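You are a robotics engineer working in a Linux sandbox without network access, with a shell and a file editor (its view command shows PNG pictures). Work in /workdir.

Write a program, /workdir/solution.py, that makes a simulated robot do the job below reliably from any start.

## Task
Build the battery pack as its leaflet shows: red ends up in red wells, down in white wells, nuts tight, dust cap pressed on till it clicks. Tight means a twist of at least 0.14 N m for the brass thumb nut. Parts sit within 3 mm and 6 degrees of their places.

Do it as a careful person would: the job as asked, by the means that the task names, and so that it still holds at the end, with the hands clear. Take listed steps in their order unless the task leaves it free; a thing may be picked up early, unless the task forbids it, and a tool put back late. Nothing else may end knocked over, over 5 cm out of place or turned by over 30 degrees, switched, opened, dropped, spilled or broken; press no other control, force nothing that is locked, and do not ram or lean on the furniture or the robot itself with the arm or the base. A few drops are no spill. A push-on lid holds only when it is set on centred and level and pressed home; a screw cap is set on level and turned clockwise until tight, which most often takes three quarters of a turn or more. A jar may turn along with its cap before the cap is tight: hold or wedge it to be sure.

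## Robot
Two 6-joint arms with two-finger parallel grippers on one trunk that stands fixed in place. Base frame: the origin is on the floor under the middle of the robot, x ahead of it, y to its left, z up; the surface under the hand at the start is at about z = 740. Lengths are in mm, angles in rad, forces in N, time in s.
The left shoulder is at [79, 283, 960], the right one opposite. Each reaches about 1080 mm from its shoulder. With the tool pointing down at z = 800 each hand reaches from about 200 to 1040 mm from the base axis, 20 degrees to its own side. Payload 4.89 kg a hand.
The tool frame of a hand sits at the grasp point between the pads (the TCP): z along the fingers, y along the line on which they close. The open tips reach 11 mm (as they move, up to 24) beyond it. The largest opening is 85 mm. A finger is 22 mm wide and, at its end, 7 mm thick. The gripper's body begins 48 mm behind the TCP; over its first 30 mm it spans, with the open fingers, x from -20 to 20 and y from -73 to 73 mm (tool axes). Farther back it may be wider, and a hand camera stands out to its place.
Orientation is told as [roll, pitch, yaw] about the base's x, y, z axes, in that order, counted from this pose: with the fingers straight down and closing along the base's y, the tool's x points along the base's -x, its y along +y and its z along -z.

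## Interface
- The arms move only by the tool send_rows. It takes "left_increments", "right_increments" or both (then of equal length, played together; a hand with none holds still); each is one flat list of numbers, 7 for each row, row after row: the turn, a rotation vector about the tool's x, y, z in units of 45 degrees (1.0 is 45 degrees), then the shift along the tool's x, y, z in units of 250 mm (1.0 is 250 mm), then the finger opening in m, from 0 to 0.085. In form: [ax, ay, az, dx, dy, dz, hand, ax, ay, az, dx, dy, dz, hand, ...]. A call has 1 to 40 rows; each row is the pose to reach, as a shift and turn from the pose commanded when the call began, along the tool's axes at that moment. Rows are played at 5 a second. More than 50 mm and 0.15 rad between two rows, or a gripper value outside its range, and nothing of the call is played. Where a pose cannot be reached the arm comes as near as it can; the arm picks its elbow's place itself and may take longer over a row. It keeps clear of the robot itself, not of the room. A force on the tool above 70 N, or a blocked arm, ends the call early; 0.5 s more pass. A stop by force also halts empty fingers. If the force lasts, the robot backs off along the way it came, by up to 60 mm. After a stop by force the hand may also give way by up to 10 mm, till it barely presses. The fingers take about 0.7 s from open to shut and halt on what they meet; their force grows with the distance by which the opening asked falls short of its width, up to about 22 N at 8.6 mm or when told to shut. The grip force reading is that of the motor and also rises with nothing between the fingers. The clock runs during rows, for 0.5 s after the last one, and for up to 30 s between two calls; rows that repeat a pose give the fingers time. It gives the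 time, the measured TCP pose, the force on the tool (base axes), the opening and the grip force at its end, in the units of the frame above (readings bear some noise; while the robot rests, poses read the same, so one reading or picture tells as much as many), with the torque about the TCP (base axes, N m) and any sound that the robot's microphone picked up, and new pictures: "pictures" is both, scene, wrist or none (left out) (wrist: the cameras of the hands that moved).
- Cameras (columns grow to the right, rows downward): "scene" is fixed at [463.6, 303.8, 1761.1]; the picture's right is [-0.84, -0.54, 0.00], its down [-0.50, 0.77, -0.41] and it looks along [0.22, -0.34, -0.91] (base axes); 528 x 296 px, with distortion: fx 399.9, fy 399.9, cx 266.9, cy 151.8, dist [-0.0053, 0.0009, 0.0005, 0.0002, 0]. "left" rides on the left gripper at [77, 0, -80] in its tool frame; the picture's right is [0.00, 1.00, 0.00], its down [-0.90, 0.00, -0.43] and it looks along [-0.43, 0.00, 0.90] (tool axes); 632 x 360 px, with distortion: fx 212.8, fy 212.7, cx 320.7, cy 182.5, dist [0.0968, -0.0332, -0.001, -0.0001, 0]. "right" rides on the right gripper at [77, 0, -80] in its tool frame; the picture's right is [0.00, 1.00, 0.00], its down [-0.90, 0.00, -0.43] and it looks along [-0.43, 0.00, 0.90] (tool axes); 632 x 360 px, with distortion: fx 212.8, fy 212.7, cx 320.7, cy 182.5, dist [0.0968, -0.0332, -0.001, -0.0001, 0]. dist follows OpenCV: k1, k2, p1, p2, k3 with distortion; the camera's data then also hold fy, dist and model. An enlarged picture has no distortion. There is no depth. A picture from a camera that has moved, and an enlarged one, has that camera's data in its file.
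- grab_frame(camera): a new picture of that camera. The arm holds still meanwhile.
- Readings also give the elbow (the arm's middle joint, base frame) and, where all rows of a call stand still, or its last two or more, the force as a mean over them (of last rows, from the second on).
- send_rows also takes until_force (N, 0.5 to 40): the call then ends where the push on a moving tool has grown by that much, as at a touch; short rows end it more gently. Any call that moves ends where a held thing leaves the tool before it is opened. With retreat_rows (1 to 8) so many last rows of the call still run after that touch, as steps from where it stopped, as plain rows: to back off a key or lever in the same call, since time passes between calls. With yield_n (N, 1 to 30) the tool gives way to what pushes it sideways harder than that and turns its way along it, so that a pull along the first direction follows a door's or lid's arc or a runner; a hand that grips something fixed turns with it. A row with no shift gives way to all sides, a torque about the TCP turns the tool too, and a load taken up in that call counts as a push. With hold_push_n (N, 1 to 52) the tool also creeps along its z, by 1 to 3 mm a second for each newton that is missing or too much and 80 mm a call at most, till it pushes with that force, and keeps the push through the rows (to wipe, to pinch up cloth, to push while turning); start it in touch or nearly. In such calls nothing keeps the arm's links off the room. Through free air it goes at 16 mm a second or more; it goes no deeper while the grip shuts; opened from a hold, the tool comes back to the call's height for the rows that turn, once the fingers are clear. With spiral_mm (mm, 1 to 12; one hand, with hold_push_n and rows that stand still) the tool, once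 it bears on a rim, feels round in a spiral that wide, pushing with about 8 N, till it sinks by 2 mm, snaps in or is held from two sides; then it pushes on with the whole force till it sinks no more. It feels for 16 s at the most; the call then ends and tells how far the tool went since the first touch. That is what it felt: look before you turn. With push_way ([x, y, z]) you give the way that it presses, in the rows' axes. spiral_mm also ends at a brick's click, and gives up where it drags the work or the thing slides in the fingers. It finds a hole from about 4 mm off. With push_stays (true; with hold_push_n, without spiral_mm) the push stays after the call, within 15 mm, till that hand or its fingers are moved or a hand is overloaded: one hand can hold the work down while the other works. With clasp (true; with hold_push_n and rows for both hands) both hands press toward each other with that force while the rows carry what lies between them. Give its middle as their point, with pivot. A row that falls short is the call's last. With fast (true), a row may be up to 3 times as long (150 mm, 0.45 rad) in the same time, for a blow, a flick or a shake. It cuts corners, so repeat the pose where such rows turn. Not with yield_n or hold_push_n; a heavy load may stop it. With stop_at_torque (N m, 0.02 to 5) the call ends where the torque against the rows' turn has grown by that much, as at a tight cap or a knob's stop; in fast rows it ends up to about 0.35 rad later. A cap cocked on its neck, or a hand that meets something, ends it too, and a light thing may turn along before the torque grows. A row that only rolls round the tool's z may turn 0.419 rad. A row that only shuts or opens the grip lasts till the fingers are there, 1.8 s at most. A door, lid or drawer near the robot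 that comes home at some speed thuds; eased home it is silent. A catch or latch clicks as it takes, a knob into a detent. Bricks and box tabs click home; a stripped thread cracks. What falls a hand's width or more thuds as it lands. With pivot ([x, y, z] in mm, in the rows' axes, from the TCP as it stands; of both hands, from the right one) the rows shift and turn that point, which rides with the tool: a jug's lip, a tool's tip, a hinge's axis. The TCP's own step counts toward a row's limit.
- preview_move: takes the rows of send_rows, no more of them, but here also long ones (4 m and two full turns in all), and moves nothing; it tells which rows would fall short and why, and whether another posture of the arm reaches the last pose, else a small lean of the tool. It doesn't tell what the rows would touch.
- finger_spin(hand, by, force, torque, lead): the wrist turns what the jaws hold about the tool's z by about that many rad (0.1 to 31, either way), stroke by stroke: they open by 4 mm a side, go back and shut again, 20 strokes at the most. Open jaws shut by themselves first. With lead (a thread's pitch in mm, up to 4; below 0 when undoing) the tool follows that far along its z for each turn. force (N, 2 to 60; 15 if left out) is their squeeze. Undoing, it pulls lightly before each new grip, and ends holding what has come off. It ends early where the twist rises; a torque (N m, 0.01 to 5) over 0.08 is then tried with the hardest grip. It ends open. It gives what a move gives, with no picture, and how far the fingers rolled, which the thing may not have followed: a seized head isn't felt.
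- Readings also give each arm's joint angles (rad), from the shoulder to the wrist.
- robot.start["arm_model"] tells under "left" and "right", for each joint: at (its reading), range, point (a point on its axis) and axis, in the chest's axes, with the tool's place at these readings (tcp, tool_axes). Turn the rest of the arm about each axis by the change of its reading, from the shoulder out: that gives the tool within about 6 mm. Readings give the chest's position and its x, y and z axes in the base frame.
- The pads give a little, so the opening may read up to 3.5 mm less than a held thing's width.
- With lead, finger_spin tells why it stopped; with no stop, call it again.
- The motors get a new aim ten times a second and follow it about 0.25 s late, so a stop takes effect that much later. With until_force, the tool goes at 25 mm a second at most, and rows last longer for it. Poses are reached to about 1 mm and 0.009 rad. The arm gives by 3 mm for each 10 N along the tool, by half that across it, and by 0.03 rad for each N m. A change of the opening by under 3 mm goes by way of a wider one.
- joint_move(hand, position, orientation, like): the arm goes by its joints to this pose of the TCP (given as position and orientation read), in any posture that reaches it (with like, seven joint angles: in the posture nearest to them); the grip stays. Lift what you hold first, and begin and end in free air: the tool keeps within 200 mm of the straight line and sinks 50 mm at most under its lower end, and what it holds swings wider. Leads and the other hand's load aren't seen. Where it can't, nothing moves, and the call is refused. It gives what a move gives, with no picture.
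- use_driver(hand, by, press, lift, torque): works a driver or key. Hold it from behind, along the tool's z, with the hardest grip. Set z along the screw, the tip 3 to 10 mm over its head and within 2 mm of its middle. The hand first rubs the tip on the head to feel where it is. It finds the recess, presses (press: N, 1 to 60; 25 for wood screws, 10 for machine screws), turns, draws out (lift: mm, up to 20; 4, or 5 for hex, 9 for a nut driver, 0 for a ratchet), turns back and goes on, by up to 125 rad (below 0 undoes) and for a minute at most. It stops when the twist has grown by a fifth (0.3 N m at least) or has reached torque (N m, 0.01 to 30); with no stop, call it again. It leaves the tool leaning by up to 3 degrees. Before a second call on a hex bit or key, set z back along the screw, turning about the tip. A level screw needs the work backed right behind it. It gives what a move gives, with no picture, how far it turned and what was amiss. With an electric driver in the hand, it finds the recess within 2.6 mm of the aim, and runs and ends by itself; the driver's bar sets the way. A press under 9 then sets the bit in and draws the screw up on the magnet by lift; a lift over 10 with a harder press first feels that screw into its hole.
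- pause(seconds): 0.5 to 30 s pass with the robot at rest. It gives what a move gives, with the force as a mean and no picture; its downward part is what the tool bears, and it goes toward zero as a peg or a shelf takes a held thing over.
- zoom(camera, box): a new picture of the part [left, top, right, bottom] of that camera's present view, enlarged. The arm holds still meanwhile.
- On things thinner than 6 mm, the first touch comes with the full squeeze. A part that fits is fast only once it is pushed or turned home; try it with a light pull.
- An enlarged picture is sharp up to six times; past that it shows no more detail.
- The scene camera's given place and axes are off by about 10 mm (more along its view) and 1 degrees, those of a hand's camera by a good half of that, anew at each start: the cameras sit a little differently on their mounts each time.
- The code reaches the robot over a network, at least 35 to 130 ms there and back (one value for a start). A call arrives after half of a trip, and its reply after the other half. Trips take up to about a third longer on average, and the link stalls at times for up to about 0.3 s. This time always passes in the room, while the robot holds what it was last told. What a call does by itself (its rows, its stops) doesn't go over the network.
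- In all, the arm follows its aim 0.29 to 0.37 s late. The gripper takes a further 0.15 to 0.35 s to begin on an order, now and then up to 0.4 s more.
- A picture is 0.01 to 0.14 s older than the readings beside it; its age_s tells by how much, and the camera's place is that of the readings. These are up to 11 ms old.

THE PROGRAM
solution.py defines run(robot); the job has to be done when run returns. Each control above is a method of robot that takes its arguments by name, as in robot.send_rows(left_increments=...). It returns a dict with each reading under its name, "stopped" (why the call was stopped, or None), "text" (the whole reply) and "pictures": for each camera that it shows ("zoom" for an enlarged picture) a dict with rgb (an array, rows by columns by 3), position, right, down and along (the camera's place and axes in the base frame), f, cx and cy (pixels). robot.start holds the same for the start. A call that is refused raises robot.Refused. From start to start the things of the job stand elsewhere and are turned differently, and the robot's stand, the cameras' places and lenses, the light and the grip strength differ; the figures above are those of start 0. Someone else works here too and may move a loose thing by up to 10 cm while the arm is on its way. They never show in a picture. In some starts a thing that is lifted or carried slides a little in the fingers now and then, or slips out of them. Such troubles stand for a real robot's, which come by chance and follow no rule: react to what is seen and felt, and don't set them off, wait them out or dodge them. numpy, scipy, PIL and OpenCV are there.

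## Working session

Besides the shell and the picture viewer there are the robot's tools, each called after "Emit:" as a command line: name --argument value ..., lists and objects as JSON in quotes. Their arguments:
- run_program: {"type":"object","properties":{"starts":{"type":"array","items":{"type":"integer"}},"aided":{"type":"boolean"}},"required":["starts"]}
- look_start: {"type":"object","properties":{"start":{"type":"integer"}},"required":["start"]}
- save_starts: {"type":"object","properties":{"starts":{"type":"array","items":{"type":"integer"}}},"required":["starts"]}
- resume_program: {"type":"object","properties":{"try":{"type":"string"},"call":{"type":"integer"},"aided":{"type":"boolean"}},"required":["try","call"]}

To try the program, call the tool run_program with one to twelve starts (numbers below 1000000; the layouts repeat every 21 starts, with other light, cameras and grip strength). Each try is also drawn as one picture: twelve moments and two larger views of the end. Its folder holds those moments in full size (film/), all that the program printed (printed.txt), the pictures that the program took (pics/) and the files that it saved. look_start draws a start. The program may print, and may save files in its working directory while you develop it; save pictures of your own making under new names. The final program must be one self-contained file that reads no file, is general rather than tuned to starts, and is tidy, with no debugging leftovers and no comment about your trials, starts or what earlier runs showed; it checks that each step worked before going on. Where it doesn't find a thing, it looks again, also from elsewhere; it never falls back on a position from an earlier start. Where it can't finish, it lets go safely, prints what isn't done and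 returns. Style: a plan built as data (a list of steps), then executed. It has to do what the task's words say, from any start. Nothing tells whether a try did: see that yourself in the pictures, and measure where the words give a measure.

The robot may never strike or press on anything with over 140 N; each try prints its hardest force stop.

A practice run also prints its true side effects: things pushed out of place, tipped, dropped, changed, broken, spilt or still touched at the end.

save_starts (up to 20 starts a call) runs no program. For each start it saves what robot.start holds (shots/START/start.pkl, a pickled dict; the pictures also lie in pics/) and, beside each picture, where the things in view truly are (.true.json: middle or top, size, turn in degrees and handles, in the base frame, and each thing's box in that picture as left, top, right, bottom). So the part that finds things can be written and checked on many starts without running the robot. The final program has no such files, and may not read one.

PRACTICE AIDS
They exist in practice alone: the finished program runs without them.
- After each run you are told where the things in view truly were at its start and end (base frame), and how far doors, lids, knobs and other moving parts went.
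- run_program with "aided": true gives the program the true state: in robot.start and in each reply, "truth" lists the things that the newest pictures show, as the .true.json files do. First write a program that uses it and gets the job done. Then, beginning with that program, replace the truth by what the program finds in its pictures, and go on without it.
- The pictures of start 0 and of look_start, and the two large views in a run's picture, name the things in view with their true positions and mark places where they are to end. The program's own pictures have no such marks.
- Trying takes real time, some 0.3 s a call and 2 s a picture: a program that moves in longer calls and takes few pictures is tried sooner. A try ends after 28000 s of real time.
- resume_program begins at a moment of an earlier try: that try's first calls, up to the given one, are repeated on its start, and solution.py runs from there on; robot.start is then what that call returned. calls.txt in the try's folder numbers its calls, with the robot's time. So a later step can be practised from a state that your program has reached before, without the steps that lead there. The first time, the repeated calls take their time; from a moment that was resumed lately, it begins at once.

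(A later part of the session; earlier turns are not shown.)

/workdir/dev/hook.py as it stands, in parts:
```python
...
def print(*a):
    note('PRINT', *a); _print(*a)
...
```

Emit:
run_program --starts '[30,31,32,33,34,35,36,37,38,39,40,41]'

```text
start 30: the program ran to its end; ended at 1815 s after 770 calls; force stops 0; side effects: none; picture: runs/025_start30/film.png
truly, at the start (base frame, mm): pack case middle [531.0, -43.0, 793.0], turned -112.0 degrees; purple cell middle [703.0, 273.0, 775.0], turned -7.0 degrees; purple cell middle [583.0, 144.0, 780.0], turned -19.0 degrees; purple cell middle [751.0, -76.0, 775.0], turned 19.0 degrees; purple cell middle [613.0, 211.0, 780.0], turned 81.0 degrees; purple cell middle [637.0, -79.0, 775.0], turned -28.0 degrees; purple cell middle [616.0, -130.0, 775.0], turned -105.0 degrees; green monitor board middle [731.0, 169.0, 777.0], turned -97.0 degrees; white sleeve middle [832.0, 249.0, 756.0], turned 135.0 degrees; white sleeve middle [740.0, 235.0, 756.0], turned 33.0 degrees; orange cell grid middle [666.0, -427.0, 744.0], turned -88.0 degrees; blue contact board middle [481.0, -189.0, 744.0], turned 154.0 degrees; grey pack lid middle [685.0, -208.0, 748.0], turned -95.0 degrees; brass thumb nut middle [720.0, -299.0, 746.0], turned -11.0 degrees; brass thumb nut middle [593.0, -303.0, 746.0], turned -179.0 degrees; red dust cap middle [661.0, -324.0, 747.0], turned -22.0 degrees
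truly, at the end (base frame, mm): pack case middle [530.0, -43.0, 793.0], turned -115.0 degrees; purple cell middle [536.0, -73.0, 780.0], turned 87.0 degrees; purple cell middle [513.0, -35.0, 780.0], turned -123.0 degrees; purple cell middle [524.0, -13.0, 780.0], turned 73.0 degrees; purple cell middle [556.0, -28.0, 780.0], turned -15.0 degrees; purple cell middle [503.0, -58.0, 780.0], turned 10.0 degrees; purple cell middle [546.0, -50.0, 780.0], turned -60.0 degrees; green monitor board middle [530.0, -43.0, 777.0], turned -115.0 degrees; white sleeve middle [550.0, 1.0, 776.0], turned 26.0 degrees; white sleeve middle [510.0, -87.0, 776.0], turned -151.0 degrees; orange cell grid middle [530.0, -43.0, 796.0], turned 65.0 degrees; blue contact board middle [529.0, -43.0, 819.0], turned -114.0 degrees; grey pack lid middle [530.0, -43.0, 831.0], turned -115.0 degrees; brass thumb nut middle [550.0, 1.0, 837.0], turned -88.0 degrees; brass thumb nut middle [510.0, -86.0, 837.0], turned -148.0 degrees; red dust cap middle [530.0, -43.0, 838.0], turned 65.0 degrees
contact board: the case is not where it was
lid: the case is not where it was
retighten nut 1: the case is not where it was
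The battery pack is built.

start 31: the program ran to its end; ended at 1722 s after 589 calls; force stops 0; side effects: none; picture: runs/025_start31/film.png
truly, at the start (base frame, mm): pack case middle [785.0, 26.0, 793.0], turned -102.0 degrees; purple cell middle [685.0, -11.0, 775.0], turned -107.0 degrees; purple cell middle [653.0, 282.0, 780.0], turned -37.0 degrees; purple cell middle [631.0, 166.0, 775.0], turned -126.0 degrees; purple cell middle [703.0, 336.0, 780.0], turned 63.0 degrees; purple cell middle [713.0, 76.0, 775.0], turned -166.0 degrees; purple cell middle [755.0, 125.0, 775.0], turned -63.0 degrees; green monitor board middle [851.0, 296.0, 777.0], turned -101.0 degrees; white sleeve middle [684.0, 161.0, 756.0], turned 60.0 degrees; white sleeve middle [888.0, 15.0, 756.0], turned -141.0 degrees; orange cell grid middle [573.0, 35.0, 744.0], turned -149.0 degrees; blue contact board middle [785.0, -129.0, 744.0], turned -108.0 degrees; grey pack lid middle [898.0, -138.0, 748.0], turned -92.0 degrees; brass thumb nut middle [782.0, -309.0, 746.0], turned 103.0 degrees; brass thumb nut middle [774.0, -241.0, 746.0], turned 57.0 degrees; red dust cap middle [694.0, -144.0, 747.0], turned 87.0 degrees
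truly, at the end (base frame, mm): pack case middle [784.0, 26.0, 793.0], turned -109.0 degrees; purple cell middle [759.0, 8.0, 780.0], turned 172.0 degrees; purple cell middle [767.0, 32.0, 780.0], turned -141.0 degrees; purple cell middle [775.0, 55.0, 780.0], turned 142.0 degrees; purple cell middle [808.0, 44.0, 780.0], turned -49.0 degrees; purple cell middle [792.0, -3.0, 780.0], turned -144.0 degrees; purple cell middle [801.0, 21.0, 780.0], turned -159.0 degrees; green monitor board middle [783.0, 26.0, 777.0], turned 71.0 degrees; white sleeve middle [799.0, 71.0, 776.0], turned -30.0 degrees; white sleeve middle [768.0, -19.0, 776.0], turned -120.0 degrees; orange cell grid middle [783.0, 26.0, 796.0], turned -109.0 degrees; blue contact board middle [784.0, 26.0, 819.0], turned -109.0 degrees; grey pack lid middle [784.0, 26.0, 831.0], turned -109.0 degrees; brass thumb nut middle [799.0, 71.0, 837.0], turned 35.0 degrees; brass thumb nut middle [768.0, -19.0, 837.0], turned 89.0 degrees; red dust cap middle [784.0, 26.0, 838.0], turned 71.0 degrees
contact board: the case is not where it was
tighten nut 2: the nut is not tight
The battery pack is built.

start 32: the program ran to its end; ended at 1449 s after 596 calls; force stops 0; side effects: none; picture: runs/025_start32/film.png
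truly, at the start (base frame, mm): pack case middle [681.0, -181.0, 793.0], turned 3.0 degrees; purple cell middle [869.0, 300.0, 775.0], turned 18.0 degrees; purple cell middle [571.0, 169.0, 780.0], turned -64.0 degrees; purple cell middle [525.0, 15.0, 775.0], turned 116.0 degrees; purple cell middle [639.0, 196.0, 780.0], turned 36.0 degrees; purple cell middle [821.0, -85.0, 775.0], turned -5.0 degrees; purple cell middle [656.0, 35.0, 775.0], turned 120.0 degrees; green monitor board middle [715.0, 176.0, 777.0], turned -91.0 degrees; white sleeve middle [781.0, -67.0, 756.0], turned -76.0 degrees; white sleeve middle [741.0, 107.0, 756.0], turned -132.0 degrees; orange cell grid middle [717.0, -329.0, 744.0], turned 176.0 degrees; blue contact board middle [615.0, -81.0, 744.0], turned 159.0 degrees; grey pack lid middle [830.0, -173.0, 748.0], turned 93.0 degrees; brass thumb nut middle [519.0, -267.0, 746.0], turned 146.0 degrees; brass thumb nut middle [907.0, -359.0, 746.0], turned -51.0 degrees; red dust cap middle [746.0, -251.0, 747.0], turned 21.0 degrees
truly, at the end (base frame, mm): pack case middle [682.0, -180.0, 793.0], turned 0.0 degrees; purple cell middle [657.0, -198.0, 780.0], turned 6.0 degrees; purple cell middle [706.0, -162.0, 780.0], turned -52.0 degrees; purple cell middle [682.0, -162.0, 780.0], turned 82.0 degrees; purple cell middle [657.0, -163.0, 780.0], turned 57.0 degrees; purple cell middle [682.0, -198.0, 780.0], turned 20.0 degrees; purple cell middle [707.0, -198.0, 780.0], turned 91.0 degrees; green monitor board middle [682.0, -180.0, 777.0], turned 0.0 degrees; white sleeve middle [729.0, -180.0, 776.0], turned -91.0 degrees; white sleeve middle [634.0, -180.0, 776.0], turned -56.0 degrees; orange cell grid middle [681.0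, -180.0, 796.0], turned -180.0 degrees; blue contact board middle [682.0, -180.0, 819.0], turned -180.0 degrees; grey pack lid middle [682.0, -180.0, 831.0], turned -180.0 degrees; brass thumb nut middle [730.0, -180.0, 837.0], turned 98.0 degrees; brass thumb nut middle [634.0, -181.0, 837.0], turned -35.0 degrees; red dust cap middle [682.0, -180.0, 838.0], turned 1.0 degrees
The battery pack is built.

start 33: the program ran to its end; ended at 1635 s after 681 calls; force stops 0; side effects: none; picture: runs/025_start33/film.png
truly, at the start (base frame, mm): pack case middle [635.0, 110.0, 793.0], turned -86.0 degrees; purple cell middle [560.0, 110.0, 775.0], turned 153.0 degrees; purple cell middle [509.0, 286.0, 780.0], turned -10.0 degrees; purple cell middle [517.0, -12.0, 775.0], turned -162.0 degrees; purple cell middle [528.0, 357.0, 780.0], turned 90.0 degrees; purple cell middle [501.0, 104.0, 775.0], turned 4.0 degrees; purple cell middle [593.0, -33.0, 775.0], turned 124.0 degrees; green monitor board middle [781.0, 322.0, 777.0], turned -61.0 degrees; white sleeve middle [684.0, 237.0, 756.0], turned -8.0 degrees; white sleeve middle [804.0, 148.0, 746.0], turned 153.0 degrees; orange cell grid middle [676.0, -49.0, 744.0], turned -28.0 degrees; blue contact board middle [763.0, 98.0, 744.0], turned -172.0 degrees; grey pack lid middle [789.0, -57.0, 748.0], turned -89.0 degrees; brass thumb nut middle [815.0, -280.0, 746.0], turned 35.0 degrees; brass thumb nut middle [496.0, 42.0, 746.0], turned 91.0 degrees; red dust cap middle [617.0, -205.0, 747.0], turned 15.0 degrees
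truly, at the end (base frame, mm): pack case middle [635.0, 112.0, 793.0], turned -88.0 degrees; purple cell middle [653.0, 112.0, 780.0], turned 81.0 degrees; purple cell middle [618.0, 111.0, 780.0], turned -100.0 degrees; purple cell middle [618.0, 86.0, 780.0], turned -99.0 degrees; purple cell middle [653.0, 137.0, 780.0], turned -7.0 degrees; purple cell middle [654.0, 88.0, 780.0], turned 76.0 degrees; purple cell middle [617.0, 136.0, 780.0], turned 63.0 degrees; green monitor board middle [635.0, 111.0, 777.0], turned -88.0 degrees; white sleeve middle [633.0, 159.0, 776.0], turned -99.0 degrees; white sleeve middle [637.0, 64.0, 776.0], turned 165.0 degrees; orange cell grid middle [636.0, 111.0, 796.0], turned -88.0 degrees; blue contact board middle [636.0, 112.0, 819.0], turned -88.0 degrees; grey pack lid middle [635.0, 111.0, 831.0], turned -88.0 degrees; brass thumb nut middle [637.0, 64.0, 837.0], turned 30.0 degrees; brass thumb nut middle [634.0, 160.0, 837.0], turned 161.0 degrees; red dust cap middle [635.0, 111.0, 838.0], turned 91.0 degrees
contact board: the contact board has slid in the fingers
The battery pack is built.

start 34: the program ran to its end; ended at 1606 s after 663 calls; force stops 0; side effects: none; picture: runs/025_start34/film.png
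truly, at the start (base frame, mm): pack case middle [744.0, -28.0, 793.0], turned -81.0 degrees; purple cell middle [623.0, -88.0, 775.0], turned 2.0 degrees; purple cell middle [598.0, 186.0, 780.0], turned -18.0 degrees; purple cell middle [858.0, 22.0, 775.0], turned -178.0 degrees; purple cell middle [627.0, 254.0, 780.0], turned 82.0 degrees; purple cell middle [758.0, 249.0, 775.0], turned -155.0 degrees; purple cell middle [746.0, 103.0, 775.0], turned 16.0 degrees; green monitor board middle [893.0, 218.0, 777.0], turned -100.0 degrees; white sleeve middle [811.0, -95.0, 756.0], turned 119.0 degrees; white sleeve middle [856.0, 317.0, 756.0], turned -156.0 degrees; orange cell grid middle [730.0, -429.0, 744.0], turned -6.0 degrees; blue contact board middle [682.0, -231.0, 744.0], turned -147.0 degrees; grey pack lid middle [877.0, -165.0, 748.0], turned -91.0 degrees; brass thumb nut middle [819.0, -272.0, 746.0], turned -40.0 degrees; brass thumb nut middle [778.0, -166.0, 746.0], turned 84.0 degrees; red dust cap middle [864.0, -55.0, 747.0], turned 49.0 degrees
truly, at the end (base frame, mm): pack case middle [745.0, -27.0, 793.0], turned -82.0 degrees; purple cell middle [763.0, -25.0, 780.0], turned 83.0 degrees; purple cell middle [759.0, 1.0, 780.0], turned -86.0 degrees; purple cell middle [724.0, -5.0, 780.0], turned 112.0 degrees; purple cell middle [728.0, -30.0, 780.0], turned -6.0 degrees; purple cell middle [731.0, -54.0, 780.0], turned 124.0 degrees; purple cell middle [766.0, -49.0, 780.0], turned 63.0 degrees; green monitor board middle [745.0, -27.0, 777.0], turned 98.0 degrees; white sleeve middle [752.0, -74.0, 776.0], turned -78.0 degrees; white sleeve middle [738.0, 20.0, 776.0], turned 154.0 degrees; orange cell grid middle [745.0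, -27.0, 796.0], turned 98.0 degrees; blue contact board middle [745.0, -27.0, 819.0], turned -82.0 degrees; grey pack lid middle [745.0, -27.0, 831.0], turned -82.0 degrees; brass thumb nut middle [738.0, 20.0, 837.0], turned -37.0 degrees; brass thumb nut middle [752.0, -75.0, 837.0], turned -10.0 degrees; red dust cap middle [745.0, -27.0, 838.0], turned 98.0 degrees
cell 4: the cell slipped out of the fingers
cell grid: the cell grid slipped out of the fingers
The battery pack is built.

start 35: the program ran to its end; ended at 2282 s after 744 calls; force stops 0; side effects: none; picture: runs/025_start35/film.png
truly, at the start (base frame, mm): pack case middle [581.0, 128.0, 793.0], turned 71.0 degrees; purple cell middle [799.0, -94.0, 775.0], turned 59.0 degrees; purple cell middle [692.0, 200.0, 780.0], turned -40.0 degrees; purple cell middle [677.0, 93.0, 775.0], turned -11.0 degrees; purple cell middle [744.0, 252.0, 780.0], turned 60.0 degrees; purple cell middle [721.0, 74.0, 775.0], turned -22.0 degrees; purple cell middle [777.0, -40.0, 775.0], turned 159.0 degrees; green monitor board middle [825.0, 256.0, 777.0], turned -59.0 degrees; white sleeve middle [634.0, 259.0, 756.0], turned 55.0 degrees; white sleeve middle [812.0, 52.0, 756.0], turned -180.0 degrees; orange cell grid middle [560.0, -32.0, 744.0], turned -120.0 degrees; blue contact board middle [791.0, -363.0, 744.0], turned 100.0 degrees; grey pack lid middle [845.0, -209.0, 748.0], turned -105.0 degrees; brass thumb nut middle [895.0, -74.0, 746.0], turned 24.0 degrees; brass thumb nut middle [768.0, -255.0, 746.0], turned 144.0 degrees; red dust cap middle [707.0, -48.0, 747.0], turned 146.0 degrees
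truly, at the end (base frame, mm): pack case middle [576.0, 128.0, 793.0], turned 57.0 degrees; purple cell middle [578.0, 97.0, 780.0], turned 101.0 degrees; purple cell middle [547.0, 117.0, 780.0], turned 30.0 degrees; purple cell middle [561.0, 138.0, 780.0], turned 65.0 degrees; purple cell middle [575.0, 159.0, 780.0], turned 113.0 degrees; purple cell middle [591.0, 119.0, 780.0], turned 70.0 degrees; purple cell middle [605.0, 139.0, 780.0], turned -110.0 degrees; green monitor board middle [576.0, 129.0, 777.0], turned 57.0 degrees; white sleeve middle [550.0, 89.0, 776.0], turned -66.0 degrees; orange cell grid middle [576.0, 129.0, 796.0], turned -122.0 degrees; blue contact board middle [575.0, 128.0, 819.0], turned -123.0 degrees; grey pack lid middle [576.0, 128.0, 831.0], turned -123.0 degrees; brass thumb nut middle [550.0, 88.0, 837.0], turned 14.0 degrees; red dust cap middle [576.0, 128.0, 838.0], turned -123.0 degrees; red stick gimbal middle [633.0, -515.0, 762.0], turned -90.0 degrees; blue stick gimbal middle [633.0, -590.0, 762.0], turned -90.0 degrees
monitor board: the monitor board slipped out of the fingers
contact board: the case is not where it was
lid: the case is not where it was
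tighten nut 2: the nut is not tight
retighten nut 1: the nut is not tight
The battery pack is built.

start 36: the program ran to its end; ended at 1985 s after 799 calls; force stops 0; side effects: none; picture: runs/025_start36/film.png
truly, at the start (base frame, mm): pack case middle [790.0, 43.0, 793.0], turned 177.0 degrees; purple cell middle [681.0, 209.0, 775.0], turned 78.0 degrees; purple cell middle [728.0, 324.0, 780.0], turned -33.0 degrees; purple cell middle [886.0, 384.0, 775.0], turned 26.0 degrees; purple cell middle [774.0, 382.0, 780.0], turned 67.0 degrees; purple cell middle [897.0, 25.0, 775.0], turned 121.0 degrees; purple cell middle [949.0, 322.0, 775.0], turned 172.0 degrees; green monitor board middle [864.0, 285.0, 777.0], turned -109.0 degrees; white sleeve middle [944.0, 51.0, 756.0], turned -178.0 degrees; white sleeve middle [921.0, 220.0, 764.0], turned 0.0 degrees; orange cell grid middle [777.0, 160.0, 744.0], turned 157.0 degrees; blue contact board middle [763.0, -99.0, 744.0], turned 107.0 degrees; grey pack lid middle [886.0, -96.0, 748.0], turned -107.0 degrees; brass thumb nut middle [592.0, 40.0, 746.0], turned 104.0 degrees; brass thumb nut middle [714.0, -209.0, 746.0], turned -59.0 degrees; red dust cap middle [1008.0, -177.0, 747.0], turned 113.0 degrees
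truly, at the end (base frame, mm): pack case middle [792.0, 38.0, 793.0], turned 147.0 degrees; purple cell middle [782.0, 23.0, 780.0], turned 46.0 degrees; purple cell middle [761.0, 37.0, 780.0], turned -66.0 degrees; purple cell middle [780.0, 67.0, 780.0], turned -51.0 degrees; purple cell middle [803.0, 9.0, 780.0], turned 23.0 degrees; purple cell middle [822.0, 40.0, 780.0], turned 104.0 degrees; purple cell middle [802.0, 53.0, 780.0], turned -179.0 degrees; green monitor board middle [792.0, 38.0, 777.0], turned 147.0 degrees; white sleeve middle [752.0, 64.0, 776.0], turned 152.0 degrees; white sleeve middle [833.0, 12.0, 776.0], turned -79.0 degrees; orange cell grid middle [792.0, 38.0, 796.0], turned 147.0 degrees; blue contact board middle [792.0, 38.0, 819.0], turned -33.0 degrees; grey pack lid middle [792.0, 38.0, 831.0], turned -33.0 degrees; brass thumb nut middle [751.0, 64.0, 837.0], turned 97.0 degrees; brass thumb nut middle [832.0, 12.0, 837.0], turned -110.0 degrees; red dust cap middle [792.0, 38.0, 838.0], turned 147.0 degrees
lid: the lid slipped out of the fingers
tighten nut 2: the nut is not tight
The battery pack is built.

start 37: the program ran to its end; ended at 1135 s after 547 calls; force stops 1, the hardest at 70 N; side effects: bp pegs was pushed out of place; picture: runs/025_start37/film.png
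truly, at the start (base frame, mm): pack case middle [766.0, 113.0, 793.0], turned 170.0 degrees; purple cell middle [856.0, 272.0, 775.0], turned -152.0 degrees; purple cell middle [728.0, 280.0, 780.0], turned -46.0 degrees; purple cell middle [733.0, 25.0, 775.0], turned 91.0 degrees; purple cell middle [785.0, 326.0, 780.0], turned 54.0 degrees; purple cell middle [813.0, 7.0, 775.0], turned -176.0 degrees; purple cell middle [625.0, -87.0, 775.0], turned -93.0 degrees; green monitor board middle [928.0, 290.0, 777.0], turned -75.0 degrees; white sleeve middle [675.0, 369.0, 756.0], turned 63.0 degrees; white sleeve middle [623.0, -49.0, 756.0], turned -29.0 degrees; orange cell grid middle [591.0, 83.0, 744.0], turned -92.0 degrees; blue contact board middle [811.0, -123.0, 744.0], turned 104.0 degrees; grey pack lid middle [898.0, -115.0, 748.0], turned -90.0 degrees; brass thumb nut middle [684.0, -295.0, 746.0], turned -139.0 degrees; brass thumb nut middle [676.0, -121.0, 746.0], turned -150.0 degrees; red dust cap middle [691.0, -68.0, 747.0], turned -40.0 degrees
truly, at the end (base frame, mm): pack case middle [781.0, 105.0, 793.0], turned 166.0 degrees; purple cell middle [776.0, 88.0, 780.0], turned -159.0 degrees; purple cell middle [752.0, 94.0, 780.0], turned -62.0 degrees; purple cell middle [809.0, 117.0, 780.0], turned 87.0 degrees; purple cell middle [801.0, 81.0, 780.0], turned 43.0 degrees; purple cell middle [761.0, 129.0, 780.0], turned 176.0 degrees; purple cell middle [785.0, 122.0, 780.0], turned 74.0 degrees; green monitor board middle [882.0, 161.0, 743.0], turned -91.0 degrees; white sleeve middle [675.0, 369.0, 756.0], turned 63.0 degrees; white sleeve middle [623.0, -49.0, 756.0], turned -29.0 degrees; orange cell grid middle [591.0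, 83.0, 744.0], turned -92.0 degrees; blue contact board middle [811.0, -123.0, 744.0], turned 104.0 degrees; grey pack lid middle [898.0, -115.0, 748.0], turned -90.0 degrees; brass thumb nut middle [684.0, -295.0, 746.0], turned -139.0 degrees; brass thumb nut middle [676.0, -121.0, 746.0], turned -150.0 degrees; red dust cap middle [691.0, -68.0, 747.0], turned -40.0 degrees
monitor board: the monitor board slipped out of the fingers
monitor board: the fingers met something beside the monitor board
monitor board: the fingers met something beside the monitor board
monitor board: the fingers met something beside the monitor board
monitor board: the fingers did not close on the monitor board
monitor board: the fingers met something beside the monitor board
monitor board: the fingers did not close on the monitor board
monitor board: the fingers did not close on the monitor board
monitor board: the fingers did not close on the monitor board
monitor board: the fingers did not close on the monitor board
Not done: monitor board, sleeve 1, sleeve 2, cell grid, contact board, lid, thumb nut 1, thumb nut 2, snug nut 2, tighten nut 1, tighten nut 2, retighten nut 1, dust cap

start 38: the program ran to its end; ended at 1434 s after 618 calls; force stops 0; side effects: none; picture: runs/025_start38/film.png
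truly, at the start (base frame, mm): pack case middle [475.0, 156.0, 793.0], turned 13.0 degrees; purple cell middle [583.0, 81.0, 775.0], turned -166.0 degrees; purple cell middle [596.0, 203.0, 780.0], turned -41.0 degrees; purple cell middle [656.0, -15.0, 775.0], turned -11.0 degrees; purple cell middle [649.0, 254.0, 780.0], turned 59.0 degrees; purple cell middle [586.0, 4.0, 775.0], turned -155.0 degrees; purple cell middle [490.0, 60.0, 775.0], turned -90.0 degrees; green monitor board middle [739.0, 246.0, 777.0], turned -85.0 degrees; white sleeve middle [619.0, -42.0, 756.0], turned 68.0 degrees; white sleeve middle [550.0, 259.0, 756.0], turned 164.0 degrees; orange cell grid middle [675.0, -356.0, 744.0], turned -20.0 degrees; blue contact board middle [684.0, -132.0, 744.0], turned -87.0 degrees; grey pack lid middle [484.0, -237.0, 748.0], turned 157.0 degrees; brass thumb nut middle [697.0, 37.0, 746.0], turned 164.0 degrees; brass thumb nut middle [616.0, -214.0, 746.0], turned -158.0 degrees; red dust cap middle [425.0, -74.0, 747.0], turned 113.0 degrees
truly, at the end (base frame, mm): pack case middle [474.0, 156.0, 793.0], turned 12.0 degrees; purple cell middle [454.0, 134.0, 780.0], turned -135.0 degrees; purple cell middle [446.0, 169.0, 780.0], turned -17.0 degrees; purple cell middle [502.0, 144.0, 780.0], turned 30.0 degrees; purple cell middle [495.0, 179.0, 780.0], turned 67.0 degrees; purple cell middle [470.0, 174.0, 780.0], turned -176.0 degrees; purple cell middle [478.0, 139.0, 780.0], turned 67.0 degrees; green monitor board middle [475.0, 157.0, 777.0], turned 12.0 degrees; white sleeve middle [521.0, 167.0, 776.0], turned 113.0 degrees; white sleeve middle [428.0, 146.0, 776.0], turned -179.0 degrees; orange cell grid middle [475.0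, 157.0, 796.0], turned 12.0 degrees; blue contact board middle [475.0, 156.0, 819.0], turned -168.0 degrees; grey pack lid middle [475.0, 156.0, 831.0], turned -168.0 degrees; brass thumb nut middle [521.0, 166.0, 837.0], turned 153.0 degrees; brass thumb nut middle [427.0, 146.0, 837.0], turned -147.0 degrees; red dust cap middle [475.0, 156.0, 838.0], turned 12.0 degrees
The battery pack is built.

start 39: the program ran to its end; ended at 1458 s after 600 calls; force stops 0; side effects: none; picture: runs/025_start39/film.png
truly, at the start (base frame, mm): pack case middle [583.0, 93.0, 793.0], turned -166.0 degrees; purple cell middle [422.0, 389.0, 775.0], turned -8.0 degrees; purple cell middle [615.0, 290.0, 780.0], turned -34.0 degrees; purple cell middle [784.0, 82.0, 775.0], turned 27.0 degrees; purple cell middle [661.0, 347.0, 780.0], turned 66.0 degrees; purple cell middle [495.0, 183.0, 775.0], turned 38.0 degrees; purple cell middle [525.0, -8.0, 775.0], turned -179.0 degrees; green monitor board middle [752.0, 327.0, 777.0], turned -80.0 degrees; white sleeve middle [559.0, 294.0, 756.0], turned 142.0 degrees; white sleeve middle [847.0, 327.0, 756.0], turned -173.0 degrees; orange cell grid middle [453.0, 15.0, 744.0], turned -84.0 degrees; blue contact board middle [889.0, -211.0, 744.0], turned -163.0 degrees; grey pack lid middle [789.0, -27.0, 748.0], turned 100.0 degrees; brass thumb nut middle [705.0, 114.0, 746.0], turned 126.0 degrees; brass thumb nut middle [700.0, -68.0, 746.0], turned 164.0 degrees; red dust cap middle [589.0, -32.0, 747.0], turned -15.0 degrees
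truly, at the end (base frame, mm): pack case middle [582.0, 91.0, 793.0], turned -169.0 degrees; purple cell middle [560.0, 69.0, 780.0], turned 112.0 degrees; purple cell middle [579.0, 109.0, 780.0], turned -23.0 degrees; purple cell middle [603.0, 113.0, 780.0], turned 50.0 degrees; purple cell middle [610.0, 78.0, 780.0], turned 75.0 degrees; purple cell middle [585.0, 73.0, 780.0], turned 67.0 degrees; purple cell middle [554.0, 104.0, 780.0], turned 155.0 degrees; green monitor board middle [582.0, 91.0, 777.0], turned 10.0 degrees; white sleeve middle [629.0, 100.0, 776.0], turned 157.0 degrees; white sleeve middle [535.0, 82.0, 776.0], turned -89.0 degrees; orange cell grid middle [582.0, 91.0, 796.0], turned 10.0 degrees; blue contact board middle [582.0, 91.0, 819.0], turned -169.0 degrees; grey pack lid middle [582.0, 91.0, 831.0], turned -169.0 degrees; brass thumb nut middle [535.0, 82.0, 837.0], turned 137.0 degrees; brass thumb nut middle [629.0, 100.0, 837.0], turned 72.0 degrees; red dust cap middle [582.0, 91.0, 838.0], turned 11.0 degrees
lid: the case is not where it was
The battery pack is built.

start 40: the program ran to its end; ended at 1401 s after 609 calls; force stops 0; side effects: none; picture: runs/025_start40/film.png
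truly, at the start (base frame, mm): pack case middle [588.0, 144.0, 793.0], turned -28.0 degrees; purple cell middle [693.0, 226.0, 775.0], turned -161.0 degrees; purple cell middle [655.0, 353.0, 780.0], turned -58.0 degrees; purple cell middle [590.0, -3.0, 775.0], turned 128.0 degrees; purple cell middle [721.0, 386.0, 780.0], turned 42.0 degrees; purple cell middle [481.0, 317.0, 775.0], turned -37.0 degrees; purple cell middle [693.0, 34.0, 775.0], turned 127.0 degrees; green monitor board middle [845.0, 339.0, 777.0], turned -94.0 degrees; white sleeve middle [783.0, -104.0, 764.0], turned -31.0 degrees; white sleeve middle [766.0, -64.0, 764.0], turned 156.0 degrees; orange cell grid middle [672.0, -97.0, 744.0], turned 74.0 degrees; blue contact board middle [796.0, -89.0, 744.0], turned -71.0 degrees; grey pack lid middle [803.0, 54.0, 748.0], turned -46.0 degrees; brass thumb nut middle [758.0, -310.0, 746.0], turned 90.0 degrees; brass thumb nut middle [682.0, -263.0, 746.0], turned 120.0 degrees; red dust cap middle [912.0, -241.0, 747.0], turned 54.0 degrees
truly, at the end (base frame, mm): pack case middle [588.0, 143.0, 793.0], turned -30.0 degrees; purple cell middle [618.0, 146.0, 780.0], turned 134.0 degrees; purple cell middle [575.0, 171.0, 780.0], turned -130.0 degrees; purple cell middle [557.0, 140.0, 780.0], turned 128.0 degrees; purple cell middle [578.0, 128.0, 780.0], turned -1.0 degrees; purple cell middle [600.0, 115.0, 780.0], turned -64.0 degrees; purple cell middle [596.0, 158.0, 780.0], turned 72.0 degrees; green monitor board middle [587.0, 143.0, 777.0], turned 149.0 degrees; white sleeve middle [546.0, 167.0, 776.0], turned -43.0 degrees; white sleeve middle [629.0, 119.0, 776.0], turned 114.0 degrees; orange cell grid middle [587.0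, 142.0, 796.0], turned -31.0 degrees; blue contact board middle [587.0, 143.0, 819.0], turned -31.0 degrees; grey pack lid middle [587.0, 143.0, 831.0], turned -31.0 degrees; brass thumb nut middle [546.0, 167.0, 837.0], turned 19.0 degrees; brass thumb nut middle [629.0, 118.0, 837.0], turned 151.0 degrees; red dust cap middle [587.0, 143.0, 838.0], turned 150.0 degrees
The battery pack is built.

start 41: the program ran to its end; ended at 1983 s after 822 calls; force stops 0; side effects: none; picture: runs/025_start41/film.png
truly, at the start (base frame, mm): pack case middle [666.0, -154.0, 793.0], turned -92.0 degrees; purple cell middle [682.0, 5.0, 775.0], turned 23.0 degrees; purple cell middle [655.0, 186.0, 780.0], turned -65.0 degrees; purple cell middle [678.0, -327.0, 775.0], turned -165.0 degrees; purple cell middle [724.0, 212.0, 780.0], turned 35.0 degrees; purple cell middle [821.0, 247.0, 775.0], turned -49.0 degrees; purple cell middle [706.0, -259.0, 775.0], turned -33.0 degrees; green monitor board middle [816.0, 173.0, 777.0], turned -89.0 degrees; white sleeve middle [722.0, -49.0, 756.0], turned -172.0 degrees; white sleeve middle [512.0, -43.0, 756.0], turned 25.0 degrees; orange cell grid middle [508.0, -136.0, 744.0], turned -140.0 degrees; blue contact board middle [793.0, -408.0, 744.0], turned 106.0 degrees; grey pack lid middle [790.0, -92.0, 748.0], turned -105.0 degrees; brass thumb nut middle [837.0, -187.0, 746.0], turned -42.0 degrees; brass thumb nut middle [720.0, -312.0, 746.0], turned -21.0 degrees; red dust cap middle [817.0, -268.0, 747.0], turned 14.0 degrees
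truly, at the end (base frame, mm): pack case middle [677.0, -147.0, 793.0], turned -81.0 degrees; purple cell middle [663.0, -175.0, 780.0], turned 88.0 degrees; purple cell middle [659.0, -150.0, 780.0], turned -135.0 degrees; purple cell middle [656.0, -125.0, 780.0], turned -69.0 degrees; purple cell middle [691.0, -119.0, 780.0], turned -48.0 degrees; purple cell middle [699.0, -169.0, 780.0], turned 160.0 degrees; purple cell middle [695.0, -144.0, 780.0], turned 84.0 degrees; green monitor board middle [677.0, -148.0, 777.0], turned 99.0 degrees; white sleeve middle [684.0, -194.0, 776.0], turned 88.0 degrees; white sleeve middle [670.0, -100.0, 776.0], turned 90.0 degrees; orange cell grid middle [677.0, -147.0, 796.0], turned -81.0 degrees; blue contact board middle [678.0, -147.0, 819.0], turned -81.0 degrees; grey pack lid middle [678.0, -147.0, 831.0], turned -81.0 degrees; brass thumb nut middle [684.0, -195.0, 837.0], turned -31.0 degrees; brass thumb nut middle [670.0, -100.0, 837.0], turned -85.0 degrees; red dust cap middle [678.0, -147.0, 838.0], turned 99.0 degrees
monitor board: the monitor board slipped out of the fingers
contact board: the contact board slipped out of the fingers
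lid: the lid has slid in the fingers
The battery pack is built.
```

```bash
cd /workdir; ls runs/025_start37 runs/025_start37/film; ls runs/025_start37/pics | wc -l; head -c 1500 runs/025_start37/calls.txt; echo; tail -c 1500 runs/025_start36/calls.txt; cat dev/lib.py
```

```text
runs/025_start37:
calls.txt
film
film.png
pics
printed.txt
solution.py

runs/025_start37/film:
00_0s.png
01_38s.png
02_74s.png
03_118s.png
04_181s.png
05_254s.png
06_399s.png
07_561s.png
08_734s.png
09_862s.png
10_1008s.png
11_1135s.png
276
1 2.9 s send_rows
2 4.2 s send_rows
3 6.2 s send_rows
4 7.5 s send_rows
5 7.6 s zoom
6 9.9 s send_rows
7 11.2 s send_rows
8 11.4 s zoom
9 13.7 s send_rows
10 15.1 s send_rows
11 15.2 s zoom
12 17.9 s send_rows
13 19.2 s send_rows
14 19.3 s zoom
15 22.2 s send_rows
16 23.6 s send_rows
17 23.7 s zoom
18 26.2 s send_rows
19 27.5 s send_rows
20 27.6 s zoom
21 30.1 s send_rows
22 31.4 s send_rows
23 33.8 s send_rows
24 35.1 s send_rows
25 35.2 s zoom
26 37.5 s send_rows
27 38.8 s send_rows
28 38.9 s zoom
29 41.3 s send_rows
30 42.6 s send_rows
31 42.7 s zoom
32 45.4 s send_rows
33 46.7 s send_rows
34 46.8 s zoom
35 49.8 s send_rows
36 51.1 s send_rows
37 51.2 s zoom
38 53.7 s send_rows
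39 55.0 s send_rows
40 55.1 s zoom
41 61.4 s send_rows
42 62.6 s send_rows
43 62.8 s zoom
44 67.5 s send_rows
45 68.8 s send_rows
46 68.9 s zoom
47 73.7 s send_rows
48 75.0 s send_rows
49 75.1 s zoom
50 79.8 s send_rows
51 81.1 s send_rows
52 81.2 s zoom
53 94.2 s send_rows
54 95.5 s send_rows
55 99.8 s send_rows
56 101.2 s send_rows
57 101.3 s zoom
58 106.0 s send_rows
59 107.4 s send_rows
60 107.5 s zoom
61 112.2 s send_rows
62 113.5 s send_rows
63 113.7 s zoom
64 118.4 s send_rows
65 118.5 s zoom
66 135.1 s send_rows
67 136.4 s send_rows
68 136.6 s zoom
69 139.9 s send_rows
70 141.2 s send_rows
71 141.3 s zoom
72 143.9 s send_rows
73 145.4 s send_rows
74 145.6 s zoom
75 147.1 s send_rows
76 149.4 s send_rows
77 151.1 s send_rows
78 152.8 s send_rows
79 155.1 s send_rows
80 158.5 s send_rows
81 15
s send_rows
733 1833.9 s send_rows
734 1835.7 s send_rows
735 1837.0 s send_rows
736 1839.0 s send_rows
737 1839.1 s zoom
738 1841.7 s send_rows
739 1843.1 s send_rows
740 1843.2 s zoom
741 1845.4 s send_rows
742 1848.0 s send_rows
743 1876.0 s finger_spin
744 1877.5 s send_rows
745 1878.6 s send_rows
746 1880.1 s send_rows
747 1881.8 s send_rows
748 1883.2 s send_rows
749 1885.1 s send_rows
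750 1885.2 s zoom
751 1890.3 s send_rows
752 1891.6 s send_rows
753 1897.0 s send_rows
754 1898.5 s send_rows
755 1898.6 s zoom
756 1900.9 s send_rows
757 1902.4 s send_rows
758 1902.6 s zoom
759 1904.1 s send_rows
760 1905.9 s send_rows
761 1907.4 s send_rows
762 1909.2 s send_rows
763 1912.4 s send_rows
764 1918.4 s send_rows
765 1920.7 s send_rows
766 1925.2 s send_rows
767 1926.7 s send_rows
768 1928.9 s send_rows
769 1930.5 s send_rows
770 1935.0 s send_rows
771 1936.4 s send_rows
772 1941.0 s send_rows
773 1942.3 s send_rows
774 1942.5 s zoom
775 1944.7 s send_rows
776 1946.3 s send_rows
777 1946.4 s zoom
778 1947.9 s send_rows
779 1949.6 s send_rows
780 1951.4 s send_rows
781 1953.1 s send_rows
782 1955.5 s send_rows
783 1958.6 s send_rows
784 1959.9 s send_rows
785 1960.0 s zoom
786 1960.2 s zoom
787 1961.8 s send_rows
788 1963.4 s send_rows
789 1964.7 s send_rows
790 1967.6 s send_rows
791 1971.6 s send_rows
792 1972.9 s send_rows
793 1974.6 s send_rows
794 1976.0 s send_rows
795 1978.2 s send_rows
796 1978.3 s zoom
797 1978.7 s zoom
798 1983.9 s send_rows
799 1985.2 s send_rows
import glob,pickle,json,time,sys
for f in sorted(glob.glob('/workdir/src/[a-z]_*.py')): exec(compile(open(f).read(),f,'exec'))
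from PIL import Image
def overlay(view,shape,frame,others=(),feet=False,im=None,col=(255,0,255)):
    im=view.rgb.copy() if im is None else im
    for u,v in expected_edges(view,shape,frame,others,feet)[1]:
        cv2.circle(im,(int(round(u*16)),int(round(v*16))),12,col,-1,cv2.LINE_AA,4)
    return im
def sheet(ims,out,cols=3,scale=1):
    ims=[cv2.resize(i,(int(632*scale),int(357*scale)),interpolation=cv2.INTER_AREA) for i in ims]
    while len(ims)%cols: ims.append(0*ims[0])
    Image.fromarray(np.vstack([np.hstack(ims[i:i+cols]) for i in range(0,len(ims),cols)])).save(out)
def truth(s):
    T={}
    for c in ['scene','left','right']:
        for t in json.load(open(f'/workdir/shots/{s}/pics/000_{c}.true.json'))['things']: T[(t['name'],tuple(t['centre']))]=t
    return list(T.values())
def note(*a): pass
class Run:
    def __init__(s,name):
        s.dir=glob.glob(f'/workdir/runs/{name}')[0]
        s.L=pickle.load(open(s.dir+'/views.pkl','rb'))
        s.cams={n:Camera(dict(f=212.8,cx=320.7,cy=182.5,rgb=np.zeros((360,632,3)))) for n in('left','right')}
        s.files=sorted(glob.glob(s.dir+'/pics/*_zoom.png'),key=lambda f:int(f.split('/')[-1].split('_')[0]))
        for e in s.L:
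            c=s.cams[e['side']];c.error=e['error'];c.mat=e['mat'];c.learn_place(inverse(e['tool'])@camera_pose(e['pic']))
        s.c={}
    def __getitem__(s,i):
        if i not in s.c:
            e=s.L[i];pic=dict(e['pic'],rgb=np.array(Image.open(s.files[i]).convert('RGB')))
            v=View(pic,s.cams[e['side']],e['tool'],round(e['gap']));v.e=e;s.c[i]=v
        return s.c[i]
def cm(v):
    im=np.zeros_like(v.rgb)
    for n,c in dict(pale=(180,170,150),floor=(90,110,150),mat=(90,140,100),dark=(50,50,50),white=(255,255,255),red=(255,0,0),orange=(255,128,0),yellow=(255,255,0),green=(0,200,0),blue=(0,0,255),purple=(160,0,255)).items(): im[v.colours[n]>0]=c
    return im
def rz_map(pairs,rs,zs,near=False):
    """edge strength of circles (r,z) about the z axis of frames"""
    a=np.linspace(0,2*np.pi,90,endpoint=False);out=0
    for v,f in pairs:
        g=np.sqrt((cv2.Sobel(v.smooth,cv2.CV_32F,1,0)**2+cv2.Sobel(v.smooth,cv2.CV_32F,0,1)**2).sum(2))
        eye=(inverse(f)@v.frame)[:3,3];aa=np.arctan2(eye[1],eye[0])+(a-np.pi)/2.2 if near else a
        P=np.stack(np.broadcast_arrays(rs[None,:,None]*np.cos(aa),rs[None,:,None]*np.sin(aa),zs[:,None,None]),-1)
        px=v.project(P.reshape(-1,len(a),3),f).astype(np.float32)
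        out=out+np.sqrt(cv2.remap(g,px,None,cv2.INTER_LINEAR)).mean(1).reshape(len(zs),len(rs))
    return out/len(pairs)
def peaks(M,rs,zs,n=6):
    from scipy import ndimage
    I=np.argwhere(M==ndimage.maximum_filter(M,5));I=sorted(I,key=lambda i:-M[tuple(i)])[:n]
    return [(round(float(rs[j]),2),round(float(zs[i]),2),round(float(M[i,j]),2)) for i,j in I]

NAMES={'case':CASE,'purple':CELL_RED_UP,'monitor':BOARD,'sleeve':SLEEVE,'grid':GRID,'contact':CONTACTS,'lid':LID,'nut':NUT,'cap':CAP}
def true_things(T):
    out=[]
    for t in T:
        sh=[s for k,s in NAMES.items() if k in t['name']][0]
        if sh is CELL_RED_UP and t['tilt']>170: sh=CELL_RED_DOWN
        h=107 if sh is CASE else 70 if sh in CELLS else sh.height
        out.append((sh,pose((*t['centre'][:2],t['centre'][2]-h/2),(0,0,np.radians(t['yaw']))),t))
    return out
```

View /workdir/runs/025_start37/film.png

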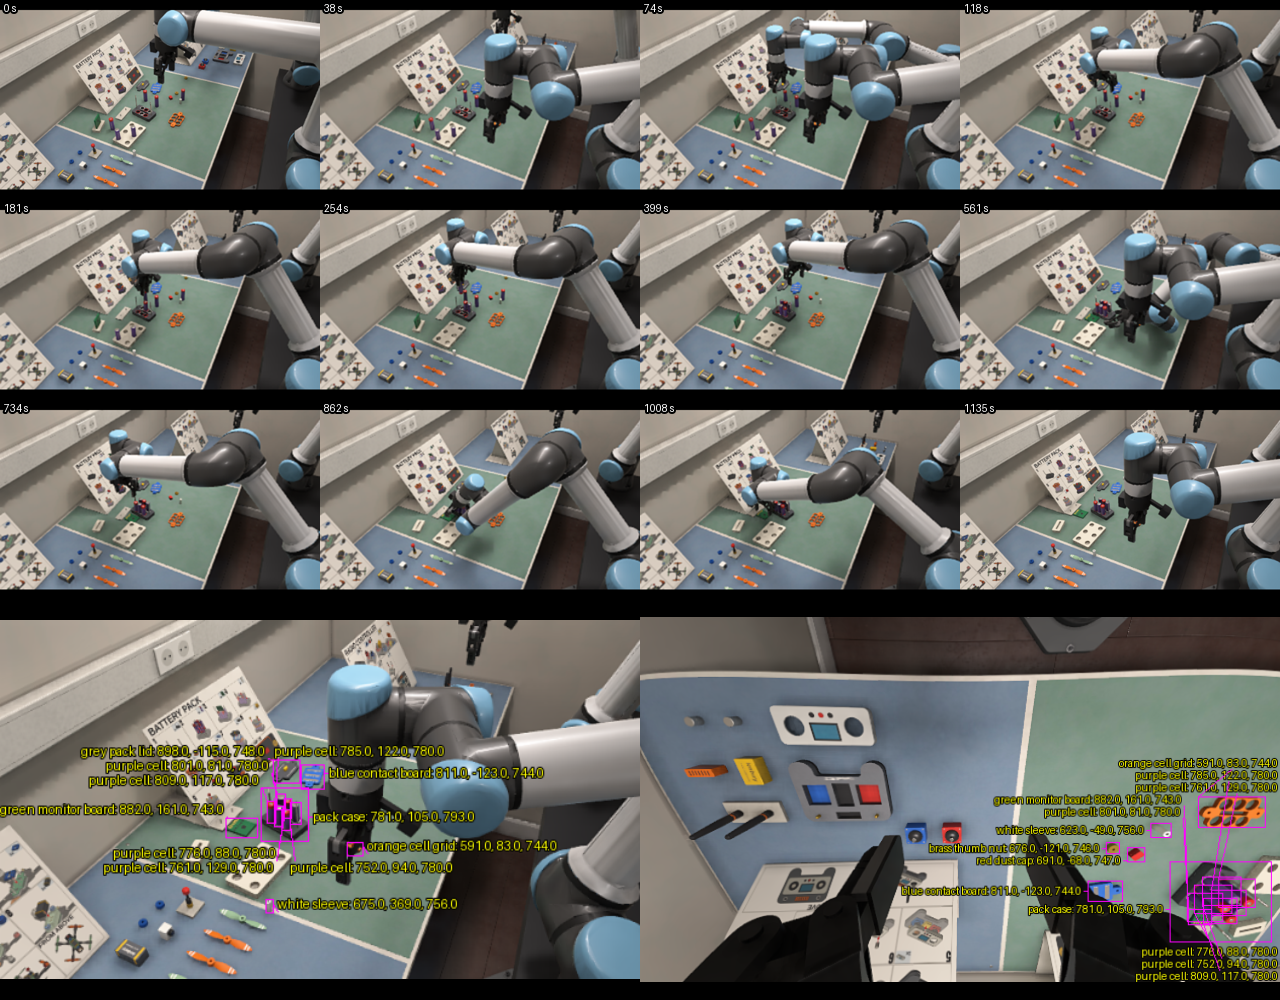

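View /workdir/runs/025_start35/film.png

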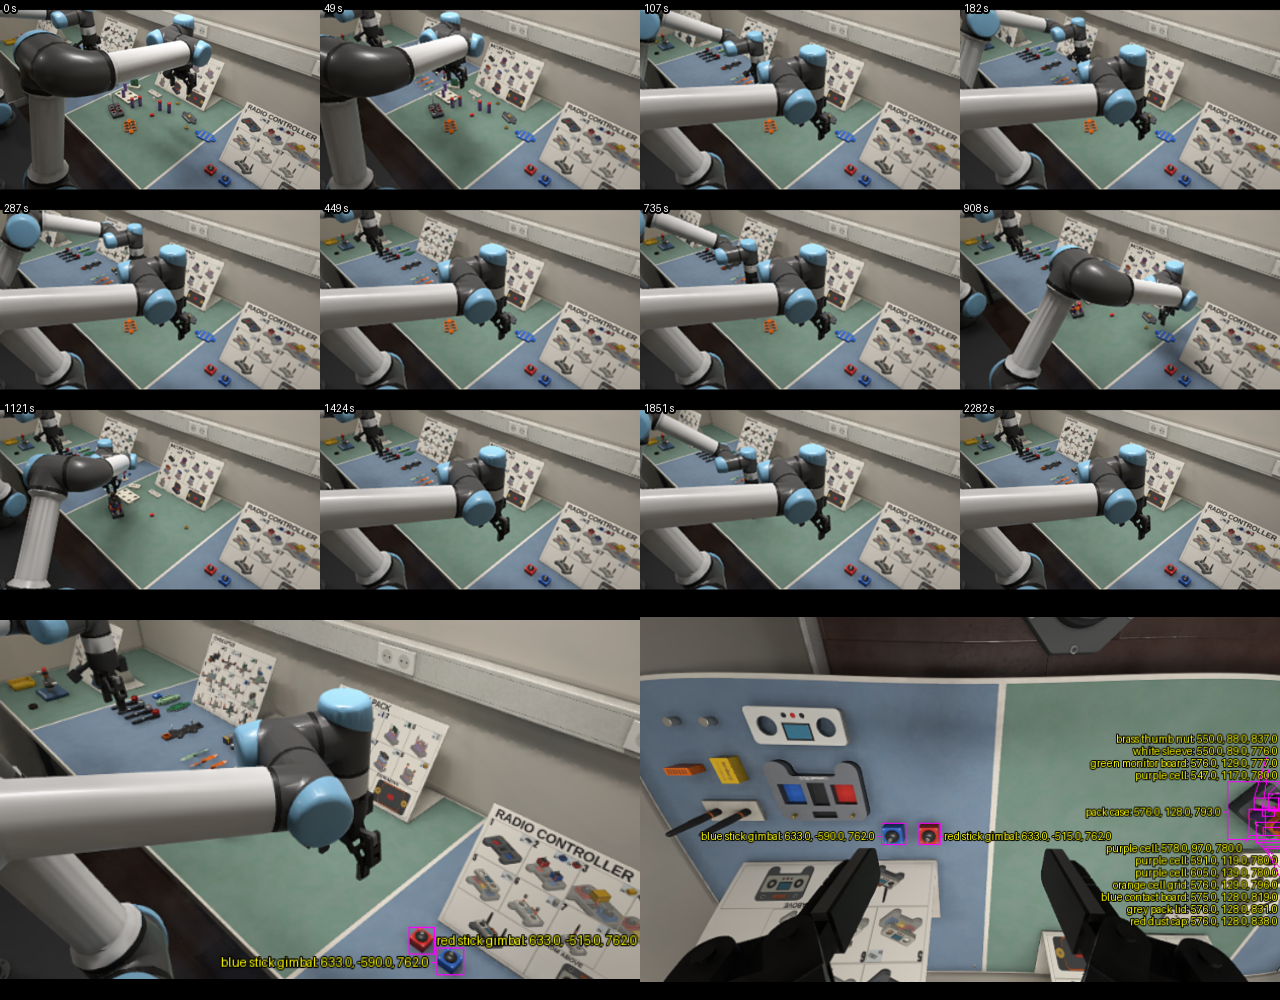

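```bash
cd /workdir; ls runs/025_start37/pics | head -4; cat runs/025_start37/pics/$(ls runs/025_start37/pics | grep json | tail -1); cat > dev/last.py <<'E'
import sys,glob,cv2,numpy as np
from PIL import Image
run=sys.argv[1];a=int(sys.argv[2]);b=int(sys.argv[3]);cols=int(sys.argv[4]) if len(sys.argv)>4 else 3
fs=sorted(glob.glob(f'/workdir/runs/{run}/pics/*_zoom.png'),key=lambda f:int(f.split('/')[-1].split('_')[0]))
print(len(fs))
ims=[]
for f in fs[a:b or None]:
    im=cv2.resize(np.array(Image.open(f).convert('RGB')),(int(1500/cols),int(1500/cols*357/632)),interpolation=cv2.INTER_AREA)
    cv2.putText(im,f'{fs.index(f)} '+f.split('/')[-1].split('_')[0],(4,16),0,0.55,(255,0,255),2);ims.append(im)
while len(ims)%cols: ims.append(0*ims[0])
Image.fromarray(np.vstack([np.hstack(ims[i:i+cols]) for i in range(0,len(ims),cols)])).save('/workdir/v/last.png')
E
python3 dev/last.py 025_start35 -6 0; cp v/last.png v/a.png; python3 dev/last.py 025_start37 -84 -42 6
```

```text
000_left.json
000_left.png
000_right.json
000_right.png
{"position": [886.6, 239.7, 853.7], "right": [0.9996, -0.0266, -0.0063], "down": [-0.0209, -0.8909, 0.4536], "along": [-0.0178, -0.4533, -0.8912], "f": 620.6, "cx": 335.6, "cy": 91.5, "age_s": 0.046}161
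135
```

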